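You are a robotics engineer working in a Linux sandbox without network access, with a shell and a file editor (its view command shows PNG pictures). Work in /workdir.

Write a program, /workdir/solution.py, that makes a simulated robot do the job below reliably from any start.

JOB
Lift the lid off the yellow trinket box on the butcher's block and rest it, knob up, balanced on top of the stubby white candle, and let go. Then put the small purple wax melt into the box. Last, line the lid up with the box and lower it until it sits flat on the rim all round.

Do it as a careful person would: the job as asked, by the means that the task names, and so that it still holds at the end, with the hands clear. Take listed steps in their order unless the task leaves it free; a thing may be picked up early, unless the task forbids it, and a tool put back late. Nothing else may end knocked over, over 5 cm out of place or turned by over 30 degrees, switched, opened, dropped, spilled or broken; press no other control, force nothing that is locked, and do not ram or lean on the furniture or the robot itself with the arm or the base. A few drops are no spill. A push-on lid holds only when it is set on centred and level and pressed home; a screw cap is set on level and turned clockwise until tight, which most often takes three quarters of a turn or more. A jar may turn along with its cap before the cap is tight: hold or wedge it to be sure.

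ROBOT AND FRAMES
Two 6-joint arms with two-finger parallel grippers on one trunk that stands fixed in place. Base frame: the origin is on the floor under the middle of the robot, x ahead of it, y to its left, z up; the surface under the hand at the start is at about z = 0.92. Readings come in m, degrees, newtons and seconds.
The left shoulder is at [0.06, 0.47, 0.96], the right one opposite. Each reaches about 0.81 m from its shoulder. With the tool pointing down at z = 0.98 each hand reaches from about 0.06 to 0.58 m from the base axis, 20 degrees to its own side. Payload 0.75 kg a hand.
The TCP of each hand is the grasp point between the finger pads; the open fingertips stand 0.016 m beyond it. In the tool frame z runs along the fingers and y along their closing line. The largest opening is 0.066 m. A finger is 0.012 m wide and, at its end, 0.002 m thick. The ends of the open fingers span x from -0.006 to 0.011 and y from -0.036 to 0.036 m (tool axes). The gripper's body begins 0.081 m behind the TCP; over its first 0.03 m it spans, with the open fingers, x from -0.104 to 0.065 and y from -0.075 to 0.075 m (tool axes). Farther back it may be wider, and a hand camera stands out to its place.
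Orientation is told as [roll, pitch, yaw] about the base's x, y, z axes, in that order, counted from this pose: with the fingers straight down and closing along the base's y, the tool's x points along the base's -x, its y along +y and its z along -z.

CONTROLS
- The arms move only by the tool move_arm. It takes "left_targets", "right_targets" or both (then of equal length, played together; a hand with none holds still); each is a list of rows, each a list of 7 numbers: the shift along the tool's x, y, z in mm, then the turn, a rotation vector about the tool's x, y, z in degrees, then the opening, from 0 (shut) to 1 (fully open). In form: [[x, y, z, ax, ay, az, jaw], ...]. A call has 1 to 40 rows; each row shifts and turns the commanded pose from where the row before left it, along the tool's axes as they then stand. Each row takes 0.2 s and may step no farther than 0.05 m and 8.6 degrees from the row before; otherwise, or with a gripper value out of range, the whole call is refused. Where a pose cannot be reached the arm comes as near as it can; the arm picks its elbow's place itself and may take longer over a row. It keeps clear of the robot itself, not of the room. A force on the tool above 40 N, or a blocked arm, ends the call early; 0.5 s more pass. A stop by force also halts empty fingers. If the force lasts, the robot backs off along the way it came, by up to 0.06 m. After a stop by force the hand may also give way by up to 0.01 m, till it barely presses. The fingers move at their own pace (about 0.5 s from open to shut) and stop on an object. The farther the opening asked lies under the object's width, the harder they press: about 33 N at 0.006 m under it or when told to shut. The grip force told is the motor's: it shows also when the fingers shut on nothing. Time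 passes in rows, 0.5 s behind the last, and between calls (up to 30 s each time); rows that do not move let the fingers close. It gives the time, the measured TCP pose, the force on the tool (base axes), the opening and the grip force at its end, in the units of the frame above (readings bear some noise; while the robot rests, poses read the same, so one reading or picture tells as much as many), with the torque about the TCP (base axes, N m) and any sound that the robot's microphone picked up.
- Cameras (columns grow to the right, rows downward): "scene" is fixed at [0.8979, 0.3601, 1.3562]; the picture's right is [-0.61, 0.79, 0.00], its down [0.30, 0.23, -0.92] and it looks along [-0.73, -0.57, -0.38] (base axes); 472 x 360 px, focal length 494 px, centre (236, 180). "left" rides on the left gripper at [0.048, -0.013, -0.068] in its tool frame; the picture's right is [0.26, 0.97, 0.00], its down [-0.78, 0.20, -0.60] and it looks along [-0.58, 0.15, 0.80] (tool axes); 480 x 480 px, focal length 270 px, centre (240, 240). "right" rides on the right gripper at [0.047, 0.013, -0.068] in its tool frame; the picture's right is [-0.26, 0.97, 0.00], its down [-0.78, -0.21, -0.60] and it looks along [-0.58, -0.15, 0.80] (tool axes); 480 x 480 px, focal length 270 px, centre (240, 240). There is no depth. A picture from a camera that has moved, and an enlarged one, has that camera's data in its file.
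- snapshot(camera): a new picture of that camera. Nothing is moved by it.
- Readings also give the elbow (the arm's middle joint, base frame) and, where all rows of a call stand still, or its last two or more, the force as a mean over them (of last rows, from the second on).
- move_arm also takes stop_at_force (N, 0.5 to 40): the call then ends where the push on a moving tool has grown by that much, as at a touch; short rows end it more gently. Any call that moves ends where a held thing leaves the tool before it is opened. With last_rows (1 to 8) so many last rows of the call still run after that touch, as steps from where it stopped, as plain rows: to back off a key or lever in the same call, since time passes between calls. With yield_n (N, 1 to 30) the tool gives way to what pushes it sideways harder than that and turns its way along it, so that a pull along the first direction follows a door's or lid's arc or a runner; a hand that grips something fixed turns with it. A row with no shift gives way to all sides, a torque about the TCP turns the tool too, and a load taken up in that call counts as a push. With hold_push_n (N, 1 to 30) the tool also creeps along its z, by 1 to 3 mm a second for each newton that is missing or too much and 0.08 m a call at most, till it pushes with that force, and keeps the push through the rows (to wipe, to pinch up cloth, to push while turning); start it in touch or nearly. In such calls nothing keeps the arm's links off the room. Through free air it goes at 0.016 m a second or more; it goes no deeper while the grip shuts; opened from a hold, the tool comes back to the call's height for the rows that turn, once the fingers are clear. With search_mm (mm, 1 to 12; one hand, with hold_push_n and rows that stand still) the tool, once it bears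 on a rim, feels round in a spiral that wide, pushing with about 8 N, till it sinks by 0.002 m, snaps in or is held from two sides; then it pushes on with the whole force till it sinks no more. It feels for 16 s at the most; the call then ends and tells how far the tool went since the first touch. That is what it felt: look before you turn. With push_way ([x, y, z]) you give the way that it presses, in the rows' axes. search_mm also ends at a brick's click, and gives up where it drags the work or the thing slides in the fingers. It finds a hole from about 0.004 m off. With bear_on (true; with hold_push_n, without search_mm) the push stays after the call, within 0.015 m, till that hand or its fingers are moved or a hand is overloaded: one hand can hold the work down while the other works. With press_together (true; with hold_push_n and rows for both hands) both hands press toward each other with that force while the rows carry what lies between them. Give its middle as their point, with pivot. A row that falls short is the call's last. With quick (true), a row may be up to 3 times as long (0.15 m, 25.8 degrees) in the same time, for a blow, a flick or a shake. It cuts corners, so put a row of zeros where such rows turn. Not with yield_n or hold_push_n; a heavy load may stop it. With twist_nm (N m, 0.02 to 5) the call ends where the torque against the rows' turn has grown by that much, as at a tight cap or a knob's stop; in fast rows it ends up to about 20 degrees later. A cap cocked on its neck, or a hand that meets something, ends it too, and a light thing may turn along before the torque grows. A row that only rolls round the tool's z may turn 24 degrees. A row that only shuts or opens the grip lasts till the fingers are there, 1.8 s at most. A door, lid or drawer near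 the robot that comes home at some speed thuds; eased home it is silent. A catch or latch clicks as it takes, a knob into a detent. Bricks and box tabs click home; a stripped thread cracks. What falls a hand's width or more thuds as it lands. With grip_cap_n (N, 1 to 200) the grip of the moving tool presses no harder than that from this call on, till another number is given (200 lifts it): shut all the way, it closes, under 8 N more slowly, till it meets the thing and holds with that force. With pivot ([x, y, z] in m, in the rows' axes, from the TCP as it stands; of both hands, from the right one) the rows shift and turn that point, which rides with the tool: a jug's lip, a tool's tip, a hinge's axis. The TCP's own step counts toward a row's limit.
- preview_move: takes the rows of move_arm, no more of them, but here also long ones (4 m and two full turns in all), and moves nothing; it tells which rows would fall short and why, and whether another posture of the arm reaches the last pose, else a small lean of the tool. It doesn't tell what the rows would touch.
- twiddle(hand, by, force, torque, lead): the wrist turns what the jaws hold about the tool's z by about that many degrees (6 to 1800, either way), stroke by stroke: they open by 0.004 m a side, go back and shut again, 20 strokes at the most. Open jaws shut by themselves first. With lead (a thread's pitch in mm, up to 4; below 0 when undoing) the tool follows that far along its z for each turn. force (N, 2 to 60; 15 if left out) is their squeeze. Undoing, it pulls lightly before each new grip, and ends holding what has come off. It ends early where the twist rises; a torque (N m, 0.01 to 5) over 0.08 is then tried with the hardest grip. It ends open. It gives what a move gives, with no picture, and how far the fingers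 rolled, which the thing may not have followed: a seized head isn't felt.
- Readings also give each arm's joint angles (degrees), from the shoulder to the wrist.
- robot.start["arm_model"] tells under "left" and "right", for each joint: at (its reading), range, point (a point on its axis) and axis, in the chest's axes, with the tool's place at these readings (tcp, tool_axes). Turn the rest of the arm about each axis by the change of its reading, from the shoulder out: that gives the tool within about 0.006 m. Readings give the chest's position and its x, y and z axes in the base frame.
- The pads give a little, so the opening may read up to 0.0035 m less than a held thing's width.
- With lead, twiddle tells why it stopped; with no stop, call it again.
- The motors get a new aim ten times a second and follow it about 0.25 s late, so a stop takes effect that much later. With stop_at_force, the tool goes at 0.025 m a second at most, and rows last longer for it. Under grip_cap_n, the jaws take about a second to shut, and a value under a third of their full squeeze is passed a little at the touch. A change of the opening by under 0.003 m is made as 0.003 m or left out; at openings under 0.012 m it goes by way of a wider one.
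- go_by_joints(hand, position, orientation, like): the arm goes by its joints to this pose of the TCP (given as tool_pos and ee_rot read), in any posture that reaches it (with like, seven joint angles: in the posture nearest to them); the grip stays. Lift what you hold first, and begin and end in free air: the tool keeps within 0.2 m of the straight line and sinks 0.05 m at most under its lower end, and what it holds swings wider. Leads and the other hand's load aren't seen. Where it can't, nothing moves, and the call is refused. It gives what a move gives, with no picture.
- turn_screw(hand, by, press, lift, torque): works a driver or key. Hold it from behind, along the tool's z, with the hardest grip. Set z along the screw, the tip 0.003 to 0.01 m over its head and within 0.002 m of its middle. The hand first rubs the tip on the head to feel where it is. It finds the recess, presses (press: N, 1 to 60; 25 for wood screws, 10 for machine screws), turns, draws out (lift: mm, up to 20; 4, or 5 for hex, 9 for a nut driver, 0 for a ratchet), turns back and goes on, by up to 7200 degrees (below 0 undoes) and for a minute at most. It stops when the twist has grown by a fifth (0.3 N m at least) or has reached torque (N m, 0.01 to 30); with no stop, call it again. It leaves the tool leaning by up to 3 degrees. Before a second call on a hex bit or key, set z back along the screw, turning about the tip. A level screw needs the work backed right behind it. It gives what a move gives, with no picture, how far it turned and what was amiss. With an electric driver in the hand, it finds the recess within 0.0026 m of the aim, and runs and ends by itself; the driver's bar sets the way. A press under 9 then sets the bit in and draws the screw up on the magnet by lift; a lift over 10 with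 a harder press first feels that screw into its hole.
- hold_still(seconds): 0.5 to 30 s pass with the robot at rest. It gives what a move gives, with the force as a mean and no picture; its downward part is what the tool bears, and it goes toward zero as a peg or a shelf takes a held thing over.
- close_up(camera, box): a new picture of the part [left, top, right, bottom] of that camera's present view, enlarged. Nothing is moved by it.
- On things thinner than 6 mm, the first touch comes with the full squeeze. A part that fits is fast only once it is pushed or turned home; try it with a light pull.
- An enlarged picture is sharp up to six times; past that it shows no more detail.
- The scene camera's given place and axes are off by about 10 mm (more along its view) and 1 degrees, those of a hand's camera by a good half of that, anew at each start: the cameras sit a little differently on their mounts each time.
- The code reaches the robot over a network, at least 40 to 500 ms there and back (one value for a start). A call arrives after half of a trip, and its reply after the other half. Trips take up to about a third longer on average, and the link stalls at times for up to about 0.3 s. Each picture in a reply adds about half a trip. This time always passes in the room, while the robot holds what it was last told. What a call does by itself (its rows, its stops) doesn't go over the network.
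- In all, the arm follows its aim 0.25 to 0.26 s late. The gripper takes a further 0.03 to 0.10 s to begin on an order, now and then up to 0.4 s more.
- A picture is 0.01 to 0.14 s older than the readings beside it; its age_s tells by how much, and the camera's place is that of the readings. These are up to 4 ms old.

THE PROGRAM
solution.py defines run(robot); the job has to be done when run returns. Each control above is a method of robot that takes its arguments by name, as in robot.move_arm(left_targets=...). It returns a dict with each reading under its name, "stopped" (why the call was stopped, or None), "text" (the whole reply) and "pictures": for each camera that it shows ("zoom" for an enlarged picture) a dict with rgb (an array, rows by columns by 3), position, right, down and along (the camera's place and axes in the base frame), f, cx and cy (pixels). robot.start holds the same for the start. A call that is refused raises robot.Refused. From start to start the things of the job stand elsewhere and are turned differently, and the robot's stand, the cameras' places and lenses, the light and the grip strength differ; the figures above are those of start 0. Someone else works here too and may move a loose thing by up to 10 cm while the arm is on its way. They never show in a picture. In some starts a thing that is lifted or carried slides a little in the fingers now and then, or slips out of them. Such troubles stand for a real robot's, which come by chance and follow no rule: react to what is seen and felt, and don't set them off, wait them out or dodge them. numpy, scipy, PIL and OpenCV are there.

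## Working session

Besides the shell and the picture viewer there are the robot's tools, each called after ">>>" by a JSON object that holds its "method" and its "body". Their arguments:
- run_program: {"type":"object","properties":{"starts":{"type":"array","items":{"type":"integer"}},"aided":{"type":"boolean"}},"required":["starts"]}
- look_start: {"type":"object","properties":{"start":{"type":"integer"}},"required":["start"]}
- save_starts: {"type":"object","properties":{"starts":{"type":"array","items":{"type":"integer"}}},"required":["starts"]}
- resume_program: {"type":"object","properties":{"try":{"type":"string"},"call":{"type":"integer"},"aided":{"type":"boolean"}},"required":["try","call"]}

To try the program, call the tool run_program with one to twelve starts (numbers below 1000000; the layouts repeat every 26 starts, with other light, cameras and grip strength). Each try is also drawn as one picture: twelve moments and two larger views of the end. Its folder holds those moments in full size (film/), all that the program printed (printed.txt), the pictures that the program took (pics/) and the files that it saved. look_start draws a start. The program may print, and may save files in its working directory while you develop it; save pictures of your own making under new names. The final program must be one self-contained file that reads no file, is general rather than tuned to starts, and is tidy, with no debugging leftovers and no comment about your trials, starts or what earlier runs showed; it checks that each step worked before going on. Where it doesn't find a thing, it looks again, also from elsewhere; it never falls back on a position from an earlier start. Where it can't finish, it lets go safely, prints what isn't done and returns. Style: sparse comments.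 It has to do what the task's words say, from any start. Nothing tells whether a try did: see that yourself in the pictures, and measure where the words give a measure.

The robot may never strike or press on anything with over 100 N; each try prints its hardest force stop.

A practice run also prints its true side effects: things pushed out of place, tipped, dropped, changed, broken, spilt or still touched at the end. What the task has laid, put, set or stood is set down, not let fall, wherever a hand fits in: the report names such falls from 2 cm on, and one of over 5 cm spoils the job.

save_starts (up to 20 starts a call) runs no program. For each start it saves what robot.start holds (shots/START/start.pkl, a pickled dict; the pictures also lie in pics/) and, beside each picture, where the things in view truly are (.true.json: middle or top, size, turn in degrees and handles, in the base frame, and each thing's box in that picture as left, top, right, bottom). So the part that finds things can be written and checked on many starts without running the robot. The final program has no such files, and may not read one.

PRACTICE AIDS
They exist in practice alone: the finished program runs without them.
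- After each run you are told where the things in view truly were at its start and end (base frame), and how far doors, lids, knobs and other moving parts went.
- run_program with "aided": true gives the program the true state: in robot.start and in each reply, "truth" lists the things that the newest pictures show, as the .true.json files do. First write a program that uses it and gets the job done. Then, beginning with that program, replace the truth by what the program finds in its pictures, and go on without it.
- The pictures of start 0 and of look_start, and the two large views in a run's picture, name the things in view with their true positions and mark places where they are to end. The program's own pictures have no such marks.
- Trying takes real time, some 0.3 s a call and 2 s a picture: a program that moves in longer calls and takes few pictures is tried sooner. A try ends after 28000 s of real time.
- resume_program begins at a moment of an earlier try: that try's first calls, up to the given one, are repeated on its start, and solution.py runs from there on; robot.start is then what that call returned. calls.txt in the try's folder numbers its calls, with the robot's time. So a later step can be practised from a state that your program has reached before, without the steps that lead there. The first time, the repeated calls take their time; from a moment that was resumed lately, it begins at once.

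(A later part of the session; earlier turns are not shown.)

```bash
cd /workdir && cat src/s5_arm.py src/s6_see.py
```

```text
# ---------------------------------------------------------------- moving

OPENING = 66 * MM
MIDDLE = np.array([0.5, 0.03, TABLE])
LONGEST = 0.985


def between(A, B, step, turn):
    """Evenly spaced poses after A up to B."""
    twist = gap(A, B)
    count = int(max(1, np.ceil(norm(twist[:3]) / step), np.ceil(norm(twist[3:]) / turn)))
    return [nudged(A, twist * k / count) for k in range(1, count + 1)]


class Arm:
    """Takes one hand to true poses. Its joints stick, so each is aimed past its goal by its learnt play."""

    PLAY = np.radians([[-0.1, -1.2, -0.35, -0.25, -0.3, -0.25], [0.1, 0.35, 0.3, 0.25, 0.25, 0.25]])

    def __init__(self, robot, rig, side):
        self.robot, self.rig, self.side, self.chain = robot, rig, side, rig.chain[side]
        self.play, self.jaw = self.PLAY.copy(), 1.0
        self.load = None
        self.home = self.outlook(0, 0.32, 1.17, 0, 0)
        self.read(robot.start)
        self.sent = self.q

    def outlook(self, swing, radius, z, lean, turn):
        bearing = self.chain.bearing(MIDDLE) + swing * DEG
        return tool_pose(self.chain.polar(bearing, radius, z), bearing + turn * DEG, lean * DEG)

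    def read(self, reply):
        self.q, self.width = self.chain.reading(reply), reply[self.side + "_gripper_width"]

    @property
    def T(self):
        return self.rig.tool(self.side, self.q)

    def bends(self, T):
        return self.chain.bends(inv(self.rig.base(self.side)) @ T)

    def strain(self, T):
        """How awkward that pose is for the arm; inf if it is out of reach."""
        elbow, wrist, span = self.bends(T)
        forearm, across = (wrist - elbow) / norm(wrist - elbow), direction(self.chain.bearing(wrist) + np.pi / 2, 0)
        bend = np.arccos(np.clip(forearm @ T[:3, 2], -1, 1))
        twist = abs(np.arctan2(across @ T[:3, 2], np.cross(across, forearm) @ T[:3, 2]))
        if not (0.5 < span < LONGEST and 22 * DEG < bend < 114 * DEG and twist < 70 * DEG):
            return np.inf
        return (twist / (40 * DEG)) ** 2 + ramp(span, 0.93, LONGEST) ** 2 + ramp(bend, 40 * DEG, 22 * DEG)

    def within_reach(self, T):
        while self.bends(T)[2] > LONGEST:
            T = nudged(T, np.r_[direction(self.chain.bearing(self.bends(T)[1]), 0) * -2 * MM, 0, 0, 0])
        return T

    def points(self, T):
        """Points on the hand, its load and the forearm when the tool is at that pose."""
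        points = [finger_points(self.width), PALM_SKIN[self.side]]
        if self.load:
            points.append(apply(self.load.local, self.load.body.skin(15 * MM)))
        return np.vstack([apply(T, np.vstack(points)), np.linspace(*self.bends(T)[:2], 8)])

    def play_rows(self, leads, rest):
        """Send the joints through those angles."""
        rows, aim = [], self.chain.fk(self.sent)
        for q in leads:
            for stop in between(aim, self.chain.fk(q), 45 * MM, 8 * DEG):
                step, aim, self.sent = inv(aim) @ stop, stop, q
                rows.append([*(step[:3, 3] / MM).tolist(), *(rotvec(step[:3, :3]) / DEG).tolist(), self.jaw])
        rows += [[0.0] * 6 + [self.jaw]] * rest
        for first in range(0, len(rows), 40):
            reply = self.robot.move_arm(**{self.side + "_targets": rows[first:first + 40]})
            self.read(reply)
            if reply["stopped"]:
                self.sent = self.q
                raise Setback(f"the {self.side} arm stopped: {reply['stopped']}")

    def follow(self, poses, learn=True):
        q, lead, leads = self.q, self.sent - self.q, []
        for goal in poses:
            ahead = self.rig.joints(self.side, goal, q)[0]
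            way = np.clip((ahead - q) / (0.1 * DEG), -1, 1)
            q, lead = ahead, lead + np.abs(way) * (np.where(way > 0, self.play[1], self.play[0]) - lead)
            leads.append(q + lead)
        self.play_rows(leads, 2)
        if learn:
            news = np.abs(way) * (self.sent - self.q - np.where(way > 0, self.play[1], self.play[0]))
            self.play += news * np.where([way < 0, way > 0], 0.7, 0.3)
            self.play = np.clip(self.play, self.PLAY - 1.6 * DEG, self.PLAY + 1.6 * DEG)

    def ease(self, goal, learn=True):
        self.follow(between(self.T, goal, 8 * MM, 2 * DEG), learn)

    def lower(self, goal, tolerance=1.3 * MM):
        """Come down to that pose in ever shorter steps."""
        for attempt in range(11):
            off = gap(goal, self.T)
            slack = 1 + max(0, attempt - 5) / 4
            if max(norm(off[:2]), abs(off[2])) < tolerance * slack and norm(off[3:]) < 0.7 * DEG * slack:
                return
            self.ease(lifted(goal, 0.4 * off[2] if off[2] > 4.5 * MM else 0))
        raise Setback(f"the {self.side} hand does not settle")

    def touch_down(self, goal):
        """Sink the last millimetres, until the load is borne."""
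        for depth in (1 * MM, 2 * MM, 3 * MM):
            self.ease(lifted(goal, -depth), learn=False)
            if self.T[2, 3] < goal[2, 3] + 0.8 * MM:
                break

    def set_jaws(self, width):
        """Take the strain off the joints, so that they stay put, and move the fingers."""
        self.play_rows([self.q + self.play.mean(0)], 0)
        self.jaw = float(width / OPENING)
        self.play_rows([], 2)


# ---------------------------------------------------------------- looking

CRUISE = TABLE + 0.16
SURE, DOUBTFUL = 0.5, 0.3
SURVEY = [(0, 0.40, 1.17, 0, 0), (14, 0.44, 1.13, 5, -45), (5, 0.52, 1.09, 25, -10),
          (-8, 0.45, 1.13, 5, 45), (0, 0.58, 1.12, 35, 0), (22, 0.47, 1.10, 42, 10)]


class Bench:
    """The robot, the things, and all that keeps track of where they are."""

    def __init__(self, robot):
        self.robot, self.rig = robot, Rig(robot.start)
        self.arms = [Arm(robot, self.rig, side) for side in SIDES]
        self.box = Thing("box", [BOX], (4, 4, 0, 0, 0, 4))
        self.candle = Thing("candle", [CANDLE], (4, 4, 0, 0, 0, 0))
        self.lid = Thing("lid", lid_parts(0), (4, 4, 4, 5, 5, 5), (31.5, 22.8, 17, 36, 36))
        self.melt = Thing("wax melt", [MELT], (4, 4, 2, 0, 0, 0), (12, 3, 33.5, 54, 41))
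        self.things = [self.box, self.candle, self.lid, self.melt]
        self.lenses = {name: self.view(name, picture) for name, picture in robot.start["pictures"].items()}
        self.clutter = None

    def other(self, arm):
        return self.arms[arm is self.arms[0]]

    def solids(self, *apart):
        return [s for thing in self.things if thing.T is not None and thing not in apart for s in thing.solids()]

    def missing(self):
        return [thing for thing in self.things if thing.T is None]

    def rests(self, thing, base):
        T = inv(base.T) @ thing.T
        if base is self.candle:
            return norm(T[:2, 3]) < 8 * MM and abs(T[2, 3] - CANDLE.high) < 3 * MM and tilt_of(T) < 3 * DEG
        if thing is self.melt:
            return BOX.sideways(T[:3, 3]) < -12 * MM and T[2, 3] < BOX_FLOOR + 8 * MM
        return (norm(T[:2, 3]) < 3.5 * MM and abs(T[2, 3] - LID_SEAT) < 2 * MM and tilt_of(T) < 1.3 * DEG
                and abs(wrap(yaw_of(T), np.pi)) < 2.5 * DEG)

    def seen_at(self, thing, T):
        if thing.carrier in self.arms:
            return thing.put(T, thing.carrier)
        thing.put(T)
        for base in {self.lid: (self.box, self.candle), self.melt: (self.box,)}.get(thing, ()):
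            if base.T is not None and self.rests(thing, base):
                thing.put(T, base)

    def forget(self, thing):
        for lost in self.things:
            if thing in (lost, lost.carrier):
                lost.last = lost.T
        thing.put(None)

    def travel(self, arm, goal, width=None):
        """Up, across at a height that clears everything, and down to the goal."""
        start, solids, other = arm.T, self.solids(arm.load), self.other(arm)
        lowest = max(start[2, 3], goal[2, 3]) if arm.load and not self.missing() else CRUISE
        for height in lowest + np.arange(0, 0.26, 0.005):
            A, B = (lifted(T, max(0, height - T[2, 3])) for T in (start, goal))
            across = [arm.within_reach(T) for T in [A] + between(A, B, (16 if arm.load else 28) * MM, 5 * DEG)]
            paths = [arm.points(T) for T in across]
            if all(min(clearance(points, solids), points[:, 2].min() - TABLE) > 20 * MM for points in paths):
                break
        if goal is not arm.home and not other.load:
            if cKDTree(other.points(other.T)).query(np.vstack(paths + [arm.points(goal)]))[0].min() < 0.05:
                self.travel(other, other.home)
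        if norm(gap(start, across[0])) > MM:
            arm.follow(between(start, across[0], 12 * MM, 5 * DEG))
        if width is not None:
            arm.jaw = float(width / OPENING)
        down = [across[-1]] + between(across[-1], goal, 10 * MM, 5 * DEG) if norm(gap(across[-1], goal)) > MM else []
        arm.follow(across[1:] + down)

    def view(self, camera, picture):
        return View(self.rig, camera, picture, {arm.side: (arm.q, arm.width) for arm in self.arms})

    def snapshot(self, camera):
        return self.view(camera, self.robot.snapshot(camera=camera)["pictures"][camera])

    def close_up(self, camera, point, size):
        """An enlarged view of that much room round the point, if the camera has it in sight."""
        lens = self.lenses[camera]
        eye = self.rig.eye(camera, self.arms[SIDES.index(camera)].q) if camera in SIDES else lens.T
        local = apply(inv(eye), point)
        centre = local[:2] / max(local[2], 1e-3) * lens.f + lens.centre
        if not lens.inside(centre, -20):
            return []
        half = np.clip(size / 2 / local[2] * lens.f / lens.size[0], 1 / 12, 0.5) * lens.size
        centre = np.clip(centre, half, lens.size - half)
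        box = np.r_[centre - half, centre + half].round().astype(int).tolist()
        return [self.view(camera, self.robot.close_up(camera=camera, box=box)["pictures"]["zoom"])]

    def learn(self, views, widths=(6, 3, 2)):
        """Refine the calibration with these views; return those whose camera is calibrated."""
        for view in views:
            self.rig.add(view)
        self.rig.solve(widths)
        return [view for view in views if self.rig.support[view.camera] > 60]

    def viewpoint(self, arm, point, slopes, busy):
        """A pose from which this hand's camera sees the point, clear of the other arm at the poses `busy`."""
        other = self.other(arm)
        taken = cKDTree(np.vstack([other.points(T) for T in busy]))
        hiders = arm_solids(other.chain, busy[-1], other.width) + [
            (solid, T) for solid, T in self.solids(other.load) if norm(T[:2, 3] - point[:2]) > 0.05]
        spots = point + np.array(corners((-30, 0, 30), (-30, 0, 30), [5])) * MM
        best = (np.inf, arm.home)
        for distance, slope, swing in product((0.27, 0.33, 0.4, 0.5), slopes, (0, 18, -18, 36, -36)):
            heading = arm.chain.bearing(point) + swing * DEG
            eye = point - distance * direction(heading, -slope * DEG)
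            T = tool_pose(eye, heading, (78 - slope) * DEG) @ standing(*-self.rig.mount[arm.side][:3, 3])
            cost = arm.strain(T) + distance / 0.08 + abs(slope - slopes[0]) / 20
            if cost < best[0] and T[2, 3] > CRUISE:
                points = arm.points(T)
                if taken.query(points)[0].min() > 0.07 and clearance(points, self.solids()) > 35 * MM:
                    cost += 5 * (1 - visible(eye, spots, hiders, yellow).mean())
                    best = min(best, (cost, T), key=lambda item: item[0])
        return best[1]

    def post_watcher(self, arm, point, goal):
        """Bring the other hand to where its camera sees this one work at that point."""
        watcher = self.other(arm)
        busy = [arm.T, lifted(goal, 0.08), goal]
        self.travel(watcher, self.viewpoint(watcher, point, (30, 38, 46), busy), OPENING)

    def look_over(self, spot):
        views = []
        for arm in self.arms:
            if not arm.load:
                self.travel(arm, self.viewpoint(arm, spot, (62, 52, 42), [self.other(arm).T]), OPENING)
            views.append(self.snapshot(arm.side))
        return self.learn(views + self.close_up("scene", spot, 0.4))

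    def survey(self):
        views = [self.lenses[side] for side in SIDES]
        for arm in self.arms:
            self.travel(arm, arm.home)
        views += self.close_up("scene", MIDDLE, 0.4)
        for arm, k in zip(self.arms, (1, -1)):
            for swing, radius, z, lean, turn in SURVEY:
                self.travel(arm, arm.outlook(swing * k, radius, z, lean, turn * k))
                views.append(self.snapshot(arm.side))
            views += self.close_up("scene", MIDDLE + [-0.05, -0.12 * k, 0], 0.35)
            self.travel(arm, arm.home)
        views = self.learn(views, (300, 100, 30, 10, 5, 3, 2, 2, 2))
        if min(self.rig.support[side] for side in SIDES) < 200:
            raise GiveUp("the hand cameras could not be calibrated on the table")
        self.clutter = clutter_map(views)
        self.find(views)

    def search(self, thing, shapes, views, heights):
        """The best sure fit of the thing anywhere on the table, or None."""
        freedom = np.where(thing.freedom > MM, np.r_[[30 * MM] * 3, [25 * DEG] * 3], thing.freedom)
        others, fits = self.solids(thing), []
        guesses = candidates(thing, views, others, TABLE + np.array(heights))
        for guess, parts in product(guesses + [thing.last] * (thing.last is not None), shapes):
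            fit = Fit(parts, guess, views, others, freedom, 14)
            if fit.quality > SURE and fit.cover > 20:
                fits.append(fit)
            if fits and fit.quality > 0.8:
                break
        return max(fits, key=lambda fit: fit.quality, default=None)

    def find(self, views):
        """Search for every thing whose place is not known, from ever new viewpoints."""
        lost = [thing.last[:3, 3] for thing in self.missing() if thing.last is not None]
        around = [(0, 0), (0.02, -0.14), (0.02, 0.14), (-0.13, 0), (0.13, 0)]
        spots = [np.r_[centre[:2] + shift, TABLE] for centre in lost[:1] + [MIDDLE] for shift in around]
        for spot in [None] * bool(views) + spots:
            if spot is not None:
                fresh = self.look_over(spot)
                self.measure(fresh, [])
                views = views[-9:] + fresh
            if self.box.T is None and self.lid.T is None and self.lid.carrier is not self.candle:
                closed = Thing("closed box", [BOX] + lid_parts(LID_SEAT / MM), (4, 4, 0, 0, 0, 4))
                fit = self.search(closed, [closed.parts], views, [0])
                if fit:
                    self.box.put(fit.T)
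                    self.lid.put(lifted(fit.T, LID_SEAT), self.box)
            for thing, heights in ((self.box, [0]), (self.candle, [0]), (self.melt, [0, BOX_FLOOR]),
                                   (self.lid, [0, 20 * MM, BOX.high, CANDLE.high])):
                shapes = [[MELT], [MELT_UPTURNED]] if thing is self.melt else [thing.parts]
                fit = self.search(thing, shapes, views, heights) if thing.local is None else None
                if fit:
                    thing.parts = fit.parts
                    self.seen_at(thing, fit.T)
            if not self.missing():
                return
        raise GiveUp("cannot find the " + " or the ".join(thing.name for thing in self.missing()))

    def track(self, thing, views, freedom):
        """The fit at the expected pose, unless one farther off is clearly better."""
        others = self.solids(thing)
        near = Fit(thing.parts, thing.T, views, others, freedom, 2.5)
        if near.quality > 0.7 or near.cover < 3:
            return near
        far = Fit(thing.parts, thing.T, views, others, freedom, 14)
        return far if far.quality > max(near.quality + 0.1, SURE) else near

    def measure(self, views, needed):
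        """Measure the needed things afresh; forget those, and any others in plain sight, that are gone."""
        for thing in self.things:
            if thing.T is None or (thing.carrier in self.arms and thing not in needed):
                continue
            fit = self.track(thing, views, thing.freedom)
            if fit.quality > SURE:
                if thing in needed or (fit.cover > 25 and norm(gap(fit.T, thing.T)[:3]) > 4 * MM):
                    self.seen_at(thing, fit.T)
            elif thing.carrier in self.arms:
                if thing is self.lid:
                    raise Setback("the lid in the hand cannot be made out")
            elif thing in needed or (fit.quality < DOUBTFUL and fit.cover > 25):
                self.forget(thing)

    def check(self, arm, needed):
        point = np.mean([thing.centre for thing in needed], axis=0)
        views = self.close_up(self.other(arm).side, point, 0.22) + self.close_up("scene", point, 0.26)
        self.measure([self.snapshot(arm.side)] + self.learn(views), needed)
        if self.missing():
            raise Setback("not where it was expected: " + ", ".join(thing.name for thing in self.missing()))

    def glance(self, arm, thing):
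        """Measure a thing between the open fingers with that hand's own camera."""
        fit = self.track(thing, [self.snapshot(arm.side)], thing.freedom * [1, 1, 0.1, 0.1, 0.1, 0.1])
        if fit.quality > SURE:
            self.seen_at(thing, fit.T)
        elif fit.quality < DOUBTFUL:
            self.check(arm, [thing])
```

```bash
cd /workdir && cat src/s7_job.py
```

```text
# ---------------------------------------------------------------- the job

Site = namedtuple("Site", "cost base T")
Plan = namedtuple("Plan", "cost arm grip site")

HEADINGS = range(-180, 180, 15)
LEANS = range(0, 56, 5)
HOVER, LIFT = 45 * MM, 25 * MM
AWKWARD = 20


@lru_cache(None)
def nests(melt, lean):
    """Poses of the melt in the box, with their costs, that leave room for fingers leaning so."""
    held = np.vstack([apply(melt.grip(0, lean * DEG), finger_points(melt.release)), MELT.points])
    inner, found = BOX.core + BOX.radius - BOX.wall, []
    for heading, bank, drop in product(range(-180, 180, 10), (0, -10, 10, -20, 20), (0, 10)):
        T = standing(0, 0, BOX_FLOOR + drop * MM + MELT.radius * abs(np.sin(bank * DEG)), heading * DEG)
        T = T @ pose(rot([bank * DEG, 0, 0]), 0)
        points = apply(T, held)
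        points = points[points[:, 2] < BOX.high + 2 * MM, :2]
        middle, room = (points.max(0) + points.min(0)) / 2, inner - np.ptp(points, axis=0) / 2
        for k in (0, -1, 1) if room.min() > 1.5 * MM else ():
            shift = [k * max(room[0] - 9 * MM, 0), 0] - middle
            found.append((abs(k) / 2 + (bank / 9) ** 2 + drop, heading, nudged(T, np.r_[shift, 0, 0, 0, 0])))
    return sorted(found, key=lambda item: item[0])


def spot_of(site):
    return site.base.T @ site.T if site.base else site.T


class Job(Bench):
    def effort(self, arm, T, width, solids):
        """What it costs to have the tool at that pose; inf if it cannot be done safely."""
        cost = arm.strain(T) + arm.strain(lifted(T, HOVER))
        if cost == np.inf:
            return cost
        palm = apply(T, PALM_SKIN[arm.side])
        points = np.vstack([apply(T, finger_points(width)), palm])
        rooms = [clearance(points, [item]) / (6 * MM if item[0] is BOX else 20 * MM) for item in solids]
        rooms.append((palm[:, 2].min() - TABLE) / (20 * MM))
        return cost + sum(room ** -2 if room > 0.2 else np.inf for room in rooms)

    def plan(self, thing, start, sites, solids):
        """The best arm, grip and site for moving the thing; `sites` gives those that go with a grip."""
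        known = {}

        def effort(arm, T, width):
            key = arm, (T.round(4) + 0.0).tobytes(), width
            if key not in known:
                known[key] = self.effort(arm, T, width, solids)
            return known[key]

        picks = [(0, arm, inv(thing.local)) for arm in self.arms if arm.load is thing and start is None]
        for arm, lean in product(self.arms, LEANS) if start is not None else ():
            grips = [thing.grip(heading * DEG, lean * DEG) for heading in HEADINGS]
            options = sorted(((effort(arm, start @ grip, thing.gape) + (lean / 30) ** 2, arm, grip) for grip in grips
                              if clearance(apply(grip, PALM_SKIN[arm.side]), thing.solids(np.eye(4))) > 8 * MM),
                             key=lambda option: option[0])
            picks += options[:1] if thing is self.melt else options
        best = Plan(np.inf, None, None, None)
        for first, arm, grip in sorted(picks, key=lambda option: option[0]):
            for site in sites(arm, grip) if first < best.cost else ():
                if first + site.cost < best.cost:
                    total = first + site.cost + effort(arm, spot_of(site) @ grip, thing.release)
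                    if total < best.cost:
                        best = Plan(total, arm, grip, site)
        return best

    def sites_in_box(self, arm, grip):
        facing = standing(0, 0, 0, np.pi / 2 - np.arctan2(grip[1, 1], grip[0, 1]))
        toward = (arm.chain.bearing(self.box.centre) - yaw_of(self.box.T)) / DEG
        return [Site(cost, self.box, T @ facing) for cost, heading, T in nests(self.melt, round(lean_of(grip) / DEG))
                if abs(wrap(heading - toward, 360)) < 75]

    def crowding(self, thing, T, margin, low, high):
        """How much of the thing's footprint lies over clutter between those heights."""
        local = np.array(corners(range(-90, 91, 4), range(-60, 61, 4), [0])) * MM
        local = local[thing.body.sideways(local) < margin]
        heights = sample(self.clutter, (apply(T, local)[None, :, :2] - AREA[0]) / (2 * MM))
        return ramp(heights, low, high).mean()

    def sites_on_candle(self):
        """Each turn of the lid costs by what it overhangs and by how it hinders the wax melt's way."""
        sites = []
        for yaw in np.radians(range(0, 180, 15)):
            site = Site(0, self.candle, standing(0, 0, CANDLE.high, yaw + yaw_of(self.box.T)))
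            solids = self.solids(self.lid, self.melt) + self.lid.solids(spot_of(site))
            cost = min(self.plan(self.melt, self.melt.T, self.sites_in_box, solids).cost, 60)
            cost += 40 * self.crowding(self.lid, spot_of(site), 15 * MM, 0.04, 0.08)
            sites += [Site(cost, self.candle, site.T @ standing(0, 0, 0, turn)) for turn in (0, np.pi)]
        return sites

    def sites_on_table(self, thing, onward):
        """Free places; with `onward`, only those from which one of these sites can be reached."""
        free, solids = [], self.solids(thing)
        for x, y, yaw in product(np.arange(0.32, 0.6, 0.04), np.arange(-0.16, 0.25, 0.04), (0, np.pi / 2)):
            T = standing(x, y, TABLE, yaw)
            if (yaw == 0 or thing is self.lid) and self.crowding(thing, T, 10 * MM, 0.01, 0.03) < 0.05:
                if clearance(apply(T, thing.body.skin(15 * MM)), solids) > 25 * MM:
                    free.append((max(norm(T[:3, 3] - arm.chain.shoulder) for arm in self.arms), T))
        sites = []
        for distance, T in sorted(free, key=lambda item: item[0])[:16]:
            cost = distance / 0.1 + (self.plan(thing, T, onward, solids).cost if onward else 0)
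            turns = np.radians(HEADINGS if thing is self.melt else (0, 180))
            sites += [Site(cost, None, T @ standing(0, 0, 0, turn)) for turn in turns]
        return sites

    def choose(self, thing, base):
        """A plan to the base, else to a place on the table where the thing can be gripped anew."""
        def fixed(sites):
            return lambda arm, grip: sites

        start, solids = None if thing.carrier in self.arms else thing.T, self.solids(thing)
        if base is None:
            sites = None
        elif base is self.candle:
            sites = fixed(self.sites_on_candle())
        elif thing is self.lid:
            sites = fixed([Site(0, base, standing(0, 0, LID_SEAT, turn)) for turn in (0, np.pi)])
        else:
            sites = self.sites_in_box
        plan = self.plan(thing, start, sites or fixed([]), solids)
        if plan.cost > AWKWARD and (thing is self.melt or plan.arm is None):
            detour = self.plan(thing, start, fixed(self.sites_on_table(thing, sites)), solids)
            plan = min(plan, detour, key=lambda option: option.cost)
        if plan.arm is None:
            raise GiveUp(f"no safe way to move the {thing.name}")
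        return plan

    def pick(self, arm, thing, grip):
        self.post_watcher(arm, thing.centre, thing.T @ grip)
        self.travel(arm, lifted(thing.T @ grip, HOVER), thing.gape)
        self.check(arm, [thing])
        for _ in range(3):
            goal = thing.T @ grip
            arm.lower(goal)
            self.glance(arm, thing)
            if norm(gap(goal, thing.T @ grip)[:2]) < 2 * MM:
                break
        arm.set_jaws(0)
        if not -6 * MM < arm.width - thing.width < 4 * MM:
            self.forget(thing)
            raise Setback(f"the fingers closed to {arm.width / MM:.0f} mm on the {thing.name}")
        arm.load = thing
        thing.put(thing.T, arm)
        thing.local[1, 3] -= apply(thing.local, UP * thing.pinch)[1]
        arm.ease(lifted(arm.T, LIFT))

    def place(self, arm, site):
        thing = arm.load
        needed = [thing, site.base] if site.base else [thing]

        def goal(height):
            return lifted(spot_of(site), height) @ inv(thing.local)

        hover = HOVER if thing is self.melt and site.base else LIFT
        self.post_watcher(arm, spot_of(site)[:3, 3] + UP * hover / 2, goal(0))
        self.travel(arm, goal(hover))
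        self.check(arm, needed)
        arm.lower(goal(8 * MM))
        self.check(arm, needed)
        arm.lower(goal(6 * MM), 1.5 * MM)
        arm.touch_down(goal(0))
        level = TABLE + BOX_FLOOR if thing is self.melt and site.base else spot_of(site)[2, 3]
        arm.load = None
        thing.put(standing(*thing.T[:2, 3], level, yaw_of(thing.T)))
        arm.set_jaws(thing.release)
        arm.ease(arm.within_reach(lifted(arm.T, HOVER)))
        self.check(arm, needed)

    def recover(self):
        """After a setback: see what the hands hold, raise them, and find whatever has gone astray."""
        for arm in self.arms:
            arm.read(self.robot.hold_still(seconds=0.5))
            if arm.load and arm.width < arm.load.width - 7 * MM:
                self.forget(arm.load)
                arm.load = None
            if not arm.load and arm.jaw == 0:
                arm.set_jaws(max(arm.width + 8 * MM, self.lid.release))
            if arm.T[2, 3] < CRUISE - 0.01:
                arm.ease(arm.within_reach(lifted(arm.T, min(LIFT, CRUISE - arm.T[2, 3]))))
        if self.missing():
            self.find([])

    def steps_left(self):
        steps = [(self.lid, self.candle, "rest the lid on the candle"),
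                 (self.melt, self.box, "put the wax melt into the box"),
                 (self.lid, self.box, "close the box with its lid")]
        if self.melt.carrier is self.box:
            return steps[3 if self.lid.carrier is self.box else 2:]
        return steps[self.lid.carrier is self.candle or self.melt.carrier in self.arms:]

    def work(self):
        upset = False
        for _ in range(16):
            try:
                if upset:
                    self.recover()
                    upset = False
                if not self.steps_left():
                    return
                thing, base, _ = self.steps_left()[0]
                plan = self.choose(thing, base)
                if not plan.arm.load:
                    self.pick(plan.arm, thing, plan.grip)
                self.place(plan.arm, plan.site)
            except Setback as setback:
                print(f"Setback: {setback}.")
                upset = True

    def withdraw(self):
        """Set down whatever is held and take both hands away."""
        for arm in self.arms:
            for _ in range(3):
                with suppress(Setback, GiveUp, self.robot.Refused):
                    if arm.load:
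                        self.place(arm, self.choose(arm.load, None).site)
        for arm in self.arms:
            with suppress(Setback, self.robot.Refused):
                self.travel(arm, arm.home, None if arm.load else OPENING)


def run(robot):
    job = Job(robot)
    try:
        job.survey()
        job.work()
    except (GiveUp, Setback, robot.Refused) as reason:
        print(f"Stopping: {reason}.")
    job.withdraw()
    steps = job.steps_left()
    print("Not done: " + "; ".join(step[2] for step in steps) if steps else "Done.")
```

```bash
cd /workdir && cat src/s1_geom.py src/s2_rig.py
```

```text
"""Trinket box: lid onto the candle, wax melt into the box, lid back onto the box."""
from collections import namedtuple
from contextlib import suppress
from functools import lru_cache
from itertools import product

import cv2
import numpy as np
from scipy.linalg import eigvalsh
from scipy.ndimage import uniform_filter1d
from scipy.spatial import ConvexHull, cKDTree

TABLE = 0.92
UP = np.array([0.0, 0.0, 1.0])
DOWN = np.diag([-1.0, 1.0, -1.0])
JOINTS = [0, 1, 3, 4, 5, 6]
SIDES = ("left", "right")
MM = 0.001
DEG = np.pi / 180
norm = np.linalg.norm


class Setback(Exception):
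    """A step went wrong and can be tried again."""


class GiveUp(Exception):
    """The job cannot be finished."""


# ---------------------------------------------------------------- geometry

def rot(v):
    return cv2.Rodrigues(np.asarray(v, float))[0]


def rotvec(R):
    return cv2.Rodrigues(np.ascontiguousarray(R))[0].ravel()


def pose(R, p):
    T = np.eye(4)
    T[:3, :3], T[:3, 3] = R, p
    return T


def inv(T):
    return pose(T[:3, :3].T, -T[:3, :3].T @ T[:3, 3])


def apply(T, points):
    return np.asarray(points) @ T[:3, :3].T + T[:3, 3]


def nudged(T, twist):
    return pose(rot(twist[3:]) @ T[:3, :3], T[:3, 3] + twist[:3])


def lifted(T, height):
    return pose(T[:3, :3], T[:3, 3] + UP * height)


def gap(A, B):
    """The twist that takes pose A to pose B."""
    return np.r_[B[:3, 3] - A[:3, 3], rotvec(B[:3, :3] @ A[:3, :3].T)]


def axes_pose(axes, position):
    u, _, vt = np.linalg.svd(np.column_stack(axes))
    return pose(u @ vt, position)


def direction(heading, rise):
    return np.array([np.cos(heading) * np.cos(rise), np.sin(heading) * np.cos(rise), np.sin(rise)])


def standing(x, y, z=TABLE, yaw=0.0):
    return pose(rot(UP * yaw), [x, y, z])


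def yaw_of(T):
    return np.arctan2(T[1, 0], T[0, 0])


def tilt_of(T):
    return np.arccos(np.clip(T[2, 2], -1, 1))


def lean_of(tool):
    return np.pi - tilt_of(tool)


def wrap(angle, period=2 * np.pi):
    return (angle + period / 2) % period - period / 2


def tool_pose(position, heading, lean):
    """Fingers down, leaning by `lean` so that they point toward `heading`."""
    return pose(rot(UP * heading) @ rot([0, -lean, 0]) @ DOWN, position)


def read_pose(reply, side):
    roll, pitch, yaw = np.radians(reply[side + "_ee_rot"])
    return pose(rot([0, 0, yaw]) @ rot([0, pitch, 0]) @ rot([roll, 0, 0]) @ DOWN, reply[side + "_tool_pos"])


def picture_pose(picture):
    return axes_pose([picture[k] for k in ("right", "down", "along")], picture["position"])


class Chain:
    """Kinematics of one arm, as its motors see it."""

    def __init__(self, start, side):
        model = start["arm_model"][side]
        chest = axes_pose(start["chest axes"], start["chest position"])
        self.at = np.radians(model["at"])[JOINTS]
        self.range = np.radians(model["range"])[JOINTS]
        axis = np.array(model["axis"])[JOINTS] @ chest[:3, :3].T
        self.axis = axis / norm(axis, axis=1, keepdims=True)
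        self.point = apply(chest, model["point"])[JOINTS]
        self.home = chest @ axes_pose(model["tool_axes"], model["tcp"])
        self.side, self.shoulder = side, self.point[1]
        self.hand = norm(self.home[:3, 3] - self.point[4])
        self.length = norm(self.point[2] - self.point[1]) + norm(self.point[4] - self.point[2])

    def links(self, q):
        R, t, axes, points = np.eye(3), np.zeros(3), [], []
        for a, p, turn in zip(self.axis, self.point, q - self.at):
            axes.append(R @ a)
            points.append(R @ p + t)
            R = R @ rot(a * turn)
            t = points[-1] - R @ p
        return pose(R, t) @ self.home, np.array(axes), np.array(points)

    def fk(self, q):
        return self.links(q)[0]

    def jacobian(self, q):
        T, axes, points = self.links(q)
        return T, np.vstack([np.cross(axes, T[:3, 3] - points).T, axes.T])

    def ik(self, goal, q):
        """Joint angles near q for that pose, and whether they reach it."""
        weight = np.array([1, 1, 1, 0.3, 0.3, 0.3])
        for _ in range(40):
            T, J = self.jacobian(q)
            e = gap(T, goal) * weight
            if norm(e) < 2e-5:
                return q, True
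            J *= weight[:, None]
            step = np.linalg.solve(J.T @ J + 2e-5 * np.eye(6), J.T @ e)
            q = np.clip(q + step * min(1, 0.3 / np.abs(step).max()), *self.range.T)
        return q, False

    def reading(self, reply):
        """The joint angles of a reply, sharpened by its finer tool pose."""
        q = np.radians(reply[self.side + "_joint angles"])[JOINTS]
        T, J = self.jacobian(q)
        weight = np.array([6, 6, 6, 1, 1, 1])
        J *= weight[:, None]
        return q + np.linalg.solve(J.T @ J + np.eye(6), J.T @ (weight * gap(T, read_pose(reply, self.side))))

    def bends(self, T):
        """Elbow, wrist and the share of its length that the arm stretches, for that tool pose."""
        wrist = T[:3, 3] - self.hand * T[:3, 2]
        reach = wrist - self.shoulder
        span = norm(reach) / self.length
        rise = np.arcsin(reach[2] / norm(reach)) - np.arccos(min(span, 1))
        return wrist - direction(self.bearing(wrist), rise) * self.length / 2, wrist, span

    def bearing(self, point):
        return np.arctan2(*(point[:2] - self.shoulder[:2])[::-1])

    def polar(self, bearing, radius, z):
        return np.r_[self.shoulder[:2] + radius * direction(bearing, 0)[:2], z]


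# ---------------------------------------------------------------- calibration

class View:
    """One picture. Its pose T is the calibrated one."""

    def __init__(self, rig, camera, picture, hands):
        self.rig, self.camera, self.hands = rig, camera, hands
        self.rgb = np.ascontiguousarray(picture["rgb"][..., :3])
        self.f = picture["f"]
        self.centre = np.array([picture["cx"], picture["cy"]]) - 0.5
        self.size = np.array(self.rgb.shape[1::-1])
        self.given = picture_pose(picture)
        self.slack = np.zeros(6)
        self.q = None
        if camera in SIDES:
            self.q = rig.chain[camera].ik(self.given @ inv(rig.mount[camera]), hands[camera][0])[0]
        self.stamp = -1

    @property
    def T(self):
        if self.stamp != self.rig.stamp:
            self.pose, self.stamp = nudged(self.rig.camera_pose(self)[0], self.slack), self.rig.stamp
        return self.pose

    def robot_solids(self):
        return [solid for side, (q, width) in self.hands.items() for solid in arm_solids(
            self.rig.chain[side], self.rig.tool(side, self.q if side == self.camera else q), width)
            if side != self.camera or solid[0] not in PALM[side]]

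    def project(self, points):
        local = apply(inv(self.T), points)
        return local[..., :2] / np.maximum(local[..., 2:], 1e-3) * self.f + self.centre, local[..., 2]

    def rays(self, pixels):
        return np.c_[(pixels - self.centre) / self.f, np.ones(len(pixels))]

    def inside(self, pixels, margin=0):
        return ((pixels >= margin) & (pixels <= self.size - 1 - margin)).all(axis=-1)

    def on_plane(self, image, z, step):
        """The image as seen on the level plane at z over the work area; also the grid-to-picture map."""
        grid = np.array([[step, 0, AREA[0, 0]], [0, step, AREA[0, 1]], [0, 0, z]]) - np.outer(self.T[:3, 3], UP)
        H = np.array([[self.f, 0, self.centre[0]], [0, self.f, self.centre[1]], [0, 0, 1]]) @ self.T[:3, :3].T @ grid
        nx, ny = np.round((AREA[1] - AREA[0]) / step).astype(int)
        flat = cv2.warpPerspective(image, H, (nx, ny), flags=cv2.INTER_LINEAR | cv2.WARP_INVERSE_MAP)
        flat[H[2, 0] * np.arange(nx) + H[2, 1] * np.arange(ny)[:, None] + H[2, 2] < 0.02] = 0
        return flat, H


AREA = np.array([[0.15, -0.5], [0.85, 0.6]])


class Rig:
    """Errors of the joints, arm bases and camera mounts, found by matching the wood's pattern between views."""

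    ARM_SPREAD = np.r_[np.array([1, 1, 1, 2.5, 2.5, 2.5]) * DEG, [6 * MM] * 3, [0.4 * DEG] * 3,
                       [5 * MM] * 3, [0.6 * DEG] * 3, [0.5 * DEG] * 3]
    SCENE_SPREAD = np.r_[[12 * MM] * 3, [1 * DEG] * 3]
    VIEW_SPREAD = np.r_[[0.2 * MM] * 3, [0.03 * DEG] * 3]

    def __init__(self, start):
        self.chain = {s: Chain(start, s) for s in SIDES}
        self.mount = {s: inv(self.chain[s].home) @ picture_pose(start["pictures"][s]) for s in SIDES}
        n = len(self.ARM_SPREAD)
        self.part = {"left": slice(0, n), "right": slice(n, 2 * n), "scene": slice(2 * n, 2 * n + 6)}
        self.spread = np.r_[self.ARM_SPREAD, self.ARM_SPREAD, self.SCENE_SPREAD]
        self.x = np.zeros(len(self.spread))
        self.views, self.pairs, self.stamp = [], [], 0
        self.sift, self.matcher = cv2.SIFT_create(1500, contrastThreshold=0.015), cv2.BFMatcher()

    @staticmethod
    def levers(q):
        """Roughly how gravity loads the shoulder, the elbow and the wrist."""
        forearm = q[1] + q[2]
        return np.array([np.sin(q[1]), np.sin(forearm), np.sin(forearm + q[4]) * np.cos(q[3])])

    def base(self, side):
        shoulder = standing(*self.chain[side].shoulder)
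        return nudged(shoulder, self.x[self.part[side]][6:12]) @ inv(shoulder)

    def links(self, side, q):
        x, chain = self.x[self.part[side]], self.chain[side]
        q = q + x[:6] + np.r_[0, x[18:20] * self.levers(q)[:2], 0, x[20] * self.levers(q)[2], 0]
        base = self.base(side)
        T, axes, points = chain.links(q)
        return base @ T, axes @ base[:3, :3].T, apply(base, points)

    def tool(self, side, q):
        return self.links(side, q)[0]

    def joints(self, side, goal, q):
        """Motor angles near q that truly bring the tool to that pose, and whether they do."""
        chain = self.chain[side]
        for _ in range(3):
            q, reached = chain.ik(goal @ inv(self.tool(side, q)) @ chain.fk(q), q)
        return q, reached

    def eye(self, side, q):
        return self.tool(side, q) @ nudged(self.mount[side], self.x[self.part[side]][12:18])

    def camera_pose(self, view):
        """A view's pose and how it changes with the errors of its camera."""
        x = self.x[self.part[view.camera]]
        if view.camera == "scene":
            return nudged(view.given, x), np.eye(6)
        tool, axes, points = self.links(view.camera, view.q)
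        T = self.eye(view.camera, view.q)
        place, R = T[:3, 3], tool[:3, :3]
        J = np.zeros((6, len(x)))
        J[:3, :6], J[3:, :6] = np.cross(axes, place - points).T, axes.T
        J[:, 6:12] = np.eye(6)
        J[:3, 9:12] = np.cross(np.eye(3), place - points[1]).T
        J[:3, 12:15] = J[3:, 15:18] = R
        J[:, 18:] = J[:, [1, 2, 4]] * self.levers(view.q)
        return T, J

    def features(self, view):
        grey = cv2.cvtColor(view.rgb, cv2.COLOR_RGB2GRAY)
        hue, sat, val = cv2.split(cv2.cvtColor(cv2.GaussianBlur(view.rgb, (0, 0), 1), cv2.COLOR_RGB2HSV))
        wood = ((hue < 20) | (hue > 165)) & (val > 40) & (sat > 30)
        wood = cv2.erode(wood.astype(np.uint8) * 255, np.ones((5, 5)))
        flat, H = view.on_plane(grey, TABLE, MM)
        mask = (view.on_plane(wood, TABLE, MM)[0] > 200).astype(np.uint8)
        keys, codes = self.sift.detectAndCompute(flat, mask)
        if len(keys) < 20:
            return None
        spots = np.array([k.pt for k in keys]) - 0.25
        pixels = np.c_[spots, np.ones(len(spots))] @ H.T
        return spots * MM, view.rays(pixels[:, :2] / pixels[:, 2:]), codes

    def add(self, view):
        view.marks = self.features(view)
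        if view.marks is None:
            return
        for i, other in enumerate(self.views):
            if view.camera == other.camera == "scene":
                continue
            near = self.matcher.knnMatch(other.marks[2], view.marks[2], k=2)
            m = np.array([(a.queryIdx, a.trainIdx) for a, b in near if a.distance < 0.8 * b.distance], int)
            m = m.reshape(-1, 2)
            m = m[norm(other.marks[0][m[:, 0]] - view.marks[0][m[:, 1]], axis=1) < 0.12]
            if len(m) < 10:
                continue
            H, good = cv2.findHomography(other.marks[0][m[:, 0]], view.marks[0][m[:, 1]], cv2.RANSAC, 1.5 * MM)
            if H is not None and good.sum() >= 10:
                m = m[good.ravel() > 0]
                m = m[np.linspace(0, len(m) - 1, min(len(m), 40)).astype(int)]
                self.pairs.append((i, len(self.views), other.marks[1][m[:, 0]], view.marks[1][m[:, 1]]))
        self.views.append(view)

    @staticmethod
    def landing(view, rays):
        """Where rays meet the table, how that moves with the camera, and its covariance."""
        d = rays @ view.T[:3, :3].T
        arm = d * ((TABLE - view.T[2, 3]) / np.minimum(d[:, 2], -0.05))[:, None]
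        P = np.concatenate([np.broadcast_to(np.eye(2), (len(d), 2, 2)), -arm[:, :2, None] / arm[:, 2:, None]], 2)
        turn = np.cross(arm[:, None, :], P)
        cover = turn @ turn.transpose(0, 2, 1) * (0.4 / view.f) ** 2 + np.eye(2) * (0.15 * MM) ** 2
        return view.T[:2, 3] + arm[:, :2], np.concatenate([P, turn], 2), cover

    def solve(self, widths=(6, 3, 2)):
        n, count = len(self.x), len(self.views)
        spread = np.r_[self.spread, np.concatenate(
            [self.VIEW_SPREAD * (1 if v.camera in SIDES else 0.01) for v in self.views])]
        for width in widths:
            A, b = np.zeros((6 * count, 6 * count)), np.zeros(6 * count)
            self.support = dict.fromkeys(self.part, 0)
            for i, j, rays_i, rays_j in self.pairs:
                xi, Ji, Ci = self.landing(self.views[i], rays_i)
                xj, Jj, Cj = self.landing(self.views[j], rays_j)
                e, J, W = (xi - xj)[..., None], np.concatenate([Ji, -Jj], 2), np.linalg.inv(Ci + Cj)
                misfit = e.transpose(0, 2, 1) @ W @ e
                JW = J.transpose(0, 2, 1) @ W / (1 + misfit / width ** 2) / 3
                k = np.r_[6 * i:6 * i + 6, 6 * j:6 * j + 6]
                A[np.ix_(k, k)] += (JW @ J).sum(0)
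                b[k] += (JW @ e).sum(0).ravel()
                for v in (self.views[i], self.views[j]):
                    self.support[v.camera] += int((misfit < 6).sum())
            G = np.c_[np.zeros((6 * count, n)), np.eye(6 * count)]
            for i, v in enumerate(self.views):
                G[6 * i:6 * i + 6, self.part[v.camera]] = self.camera_pose(v)[1]
            G *= spread
            z = np.concatenate([self.x] + [v.slack for v in self.views]) / spread
            z = spread * (z - np.linalg.solve(G.T @ A @ G + np.eye(len(z)), G.T @ b + z))
            self.x, self.stamp = z[:n], self.stamp + 1
            for i, v in enumerate(self.views):
                v.slack = z[n + 6 * i:n + 6 * i + 6]
```

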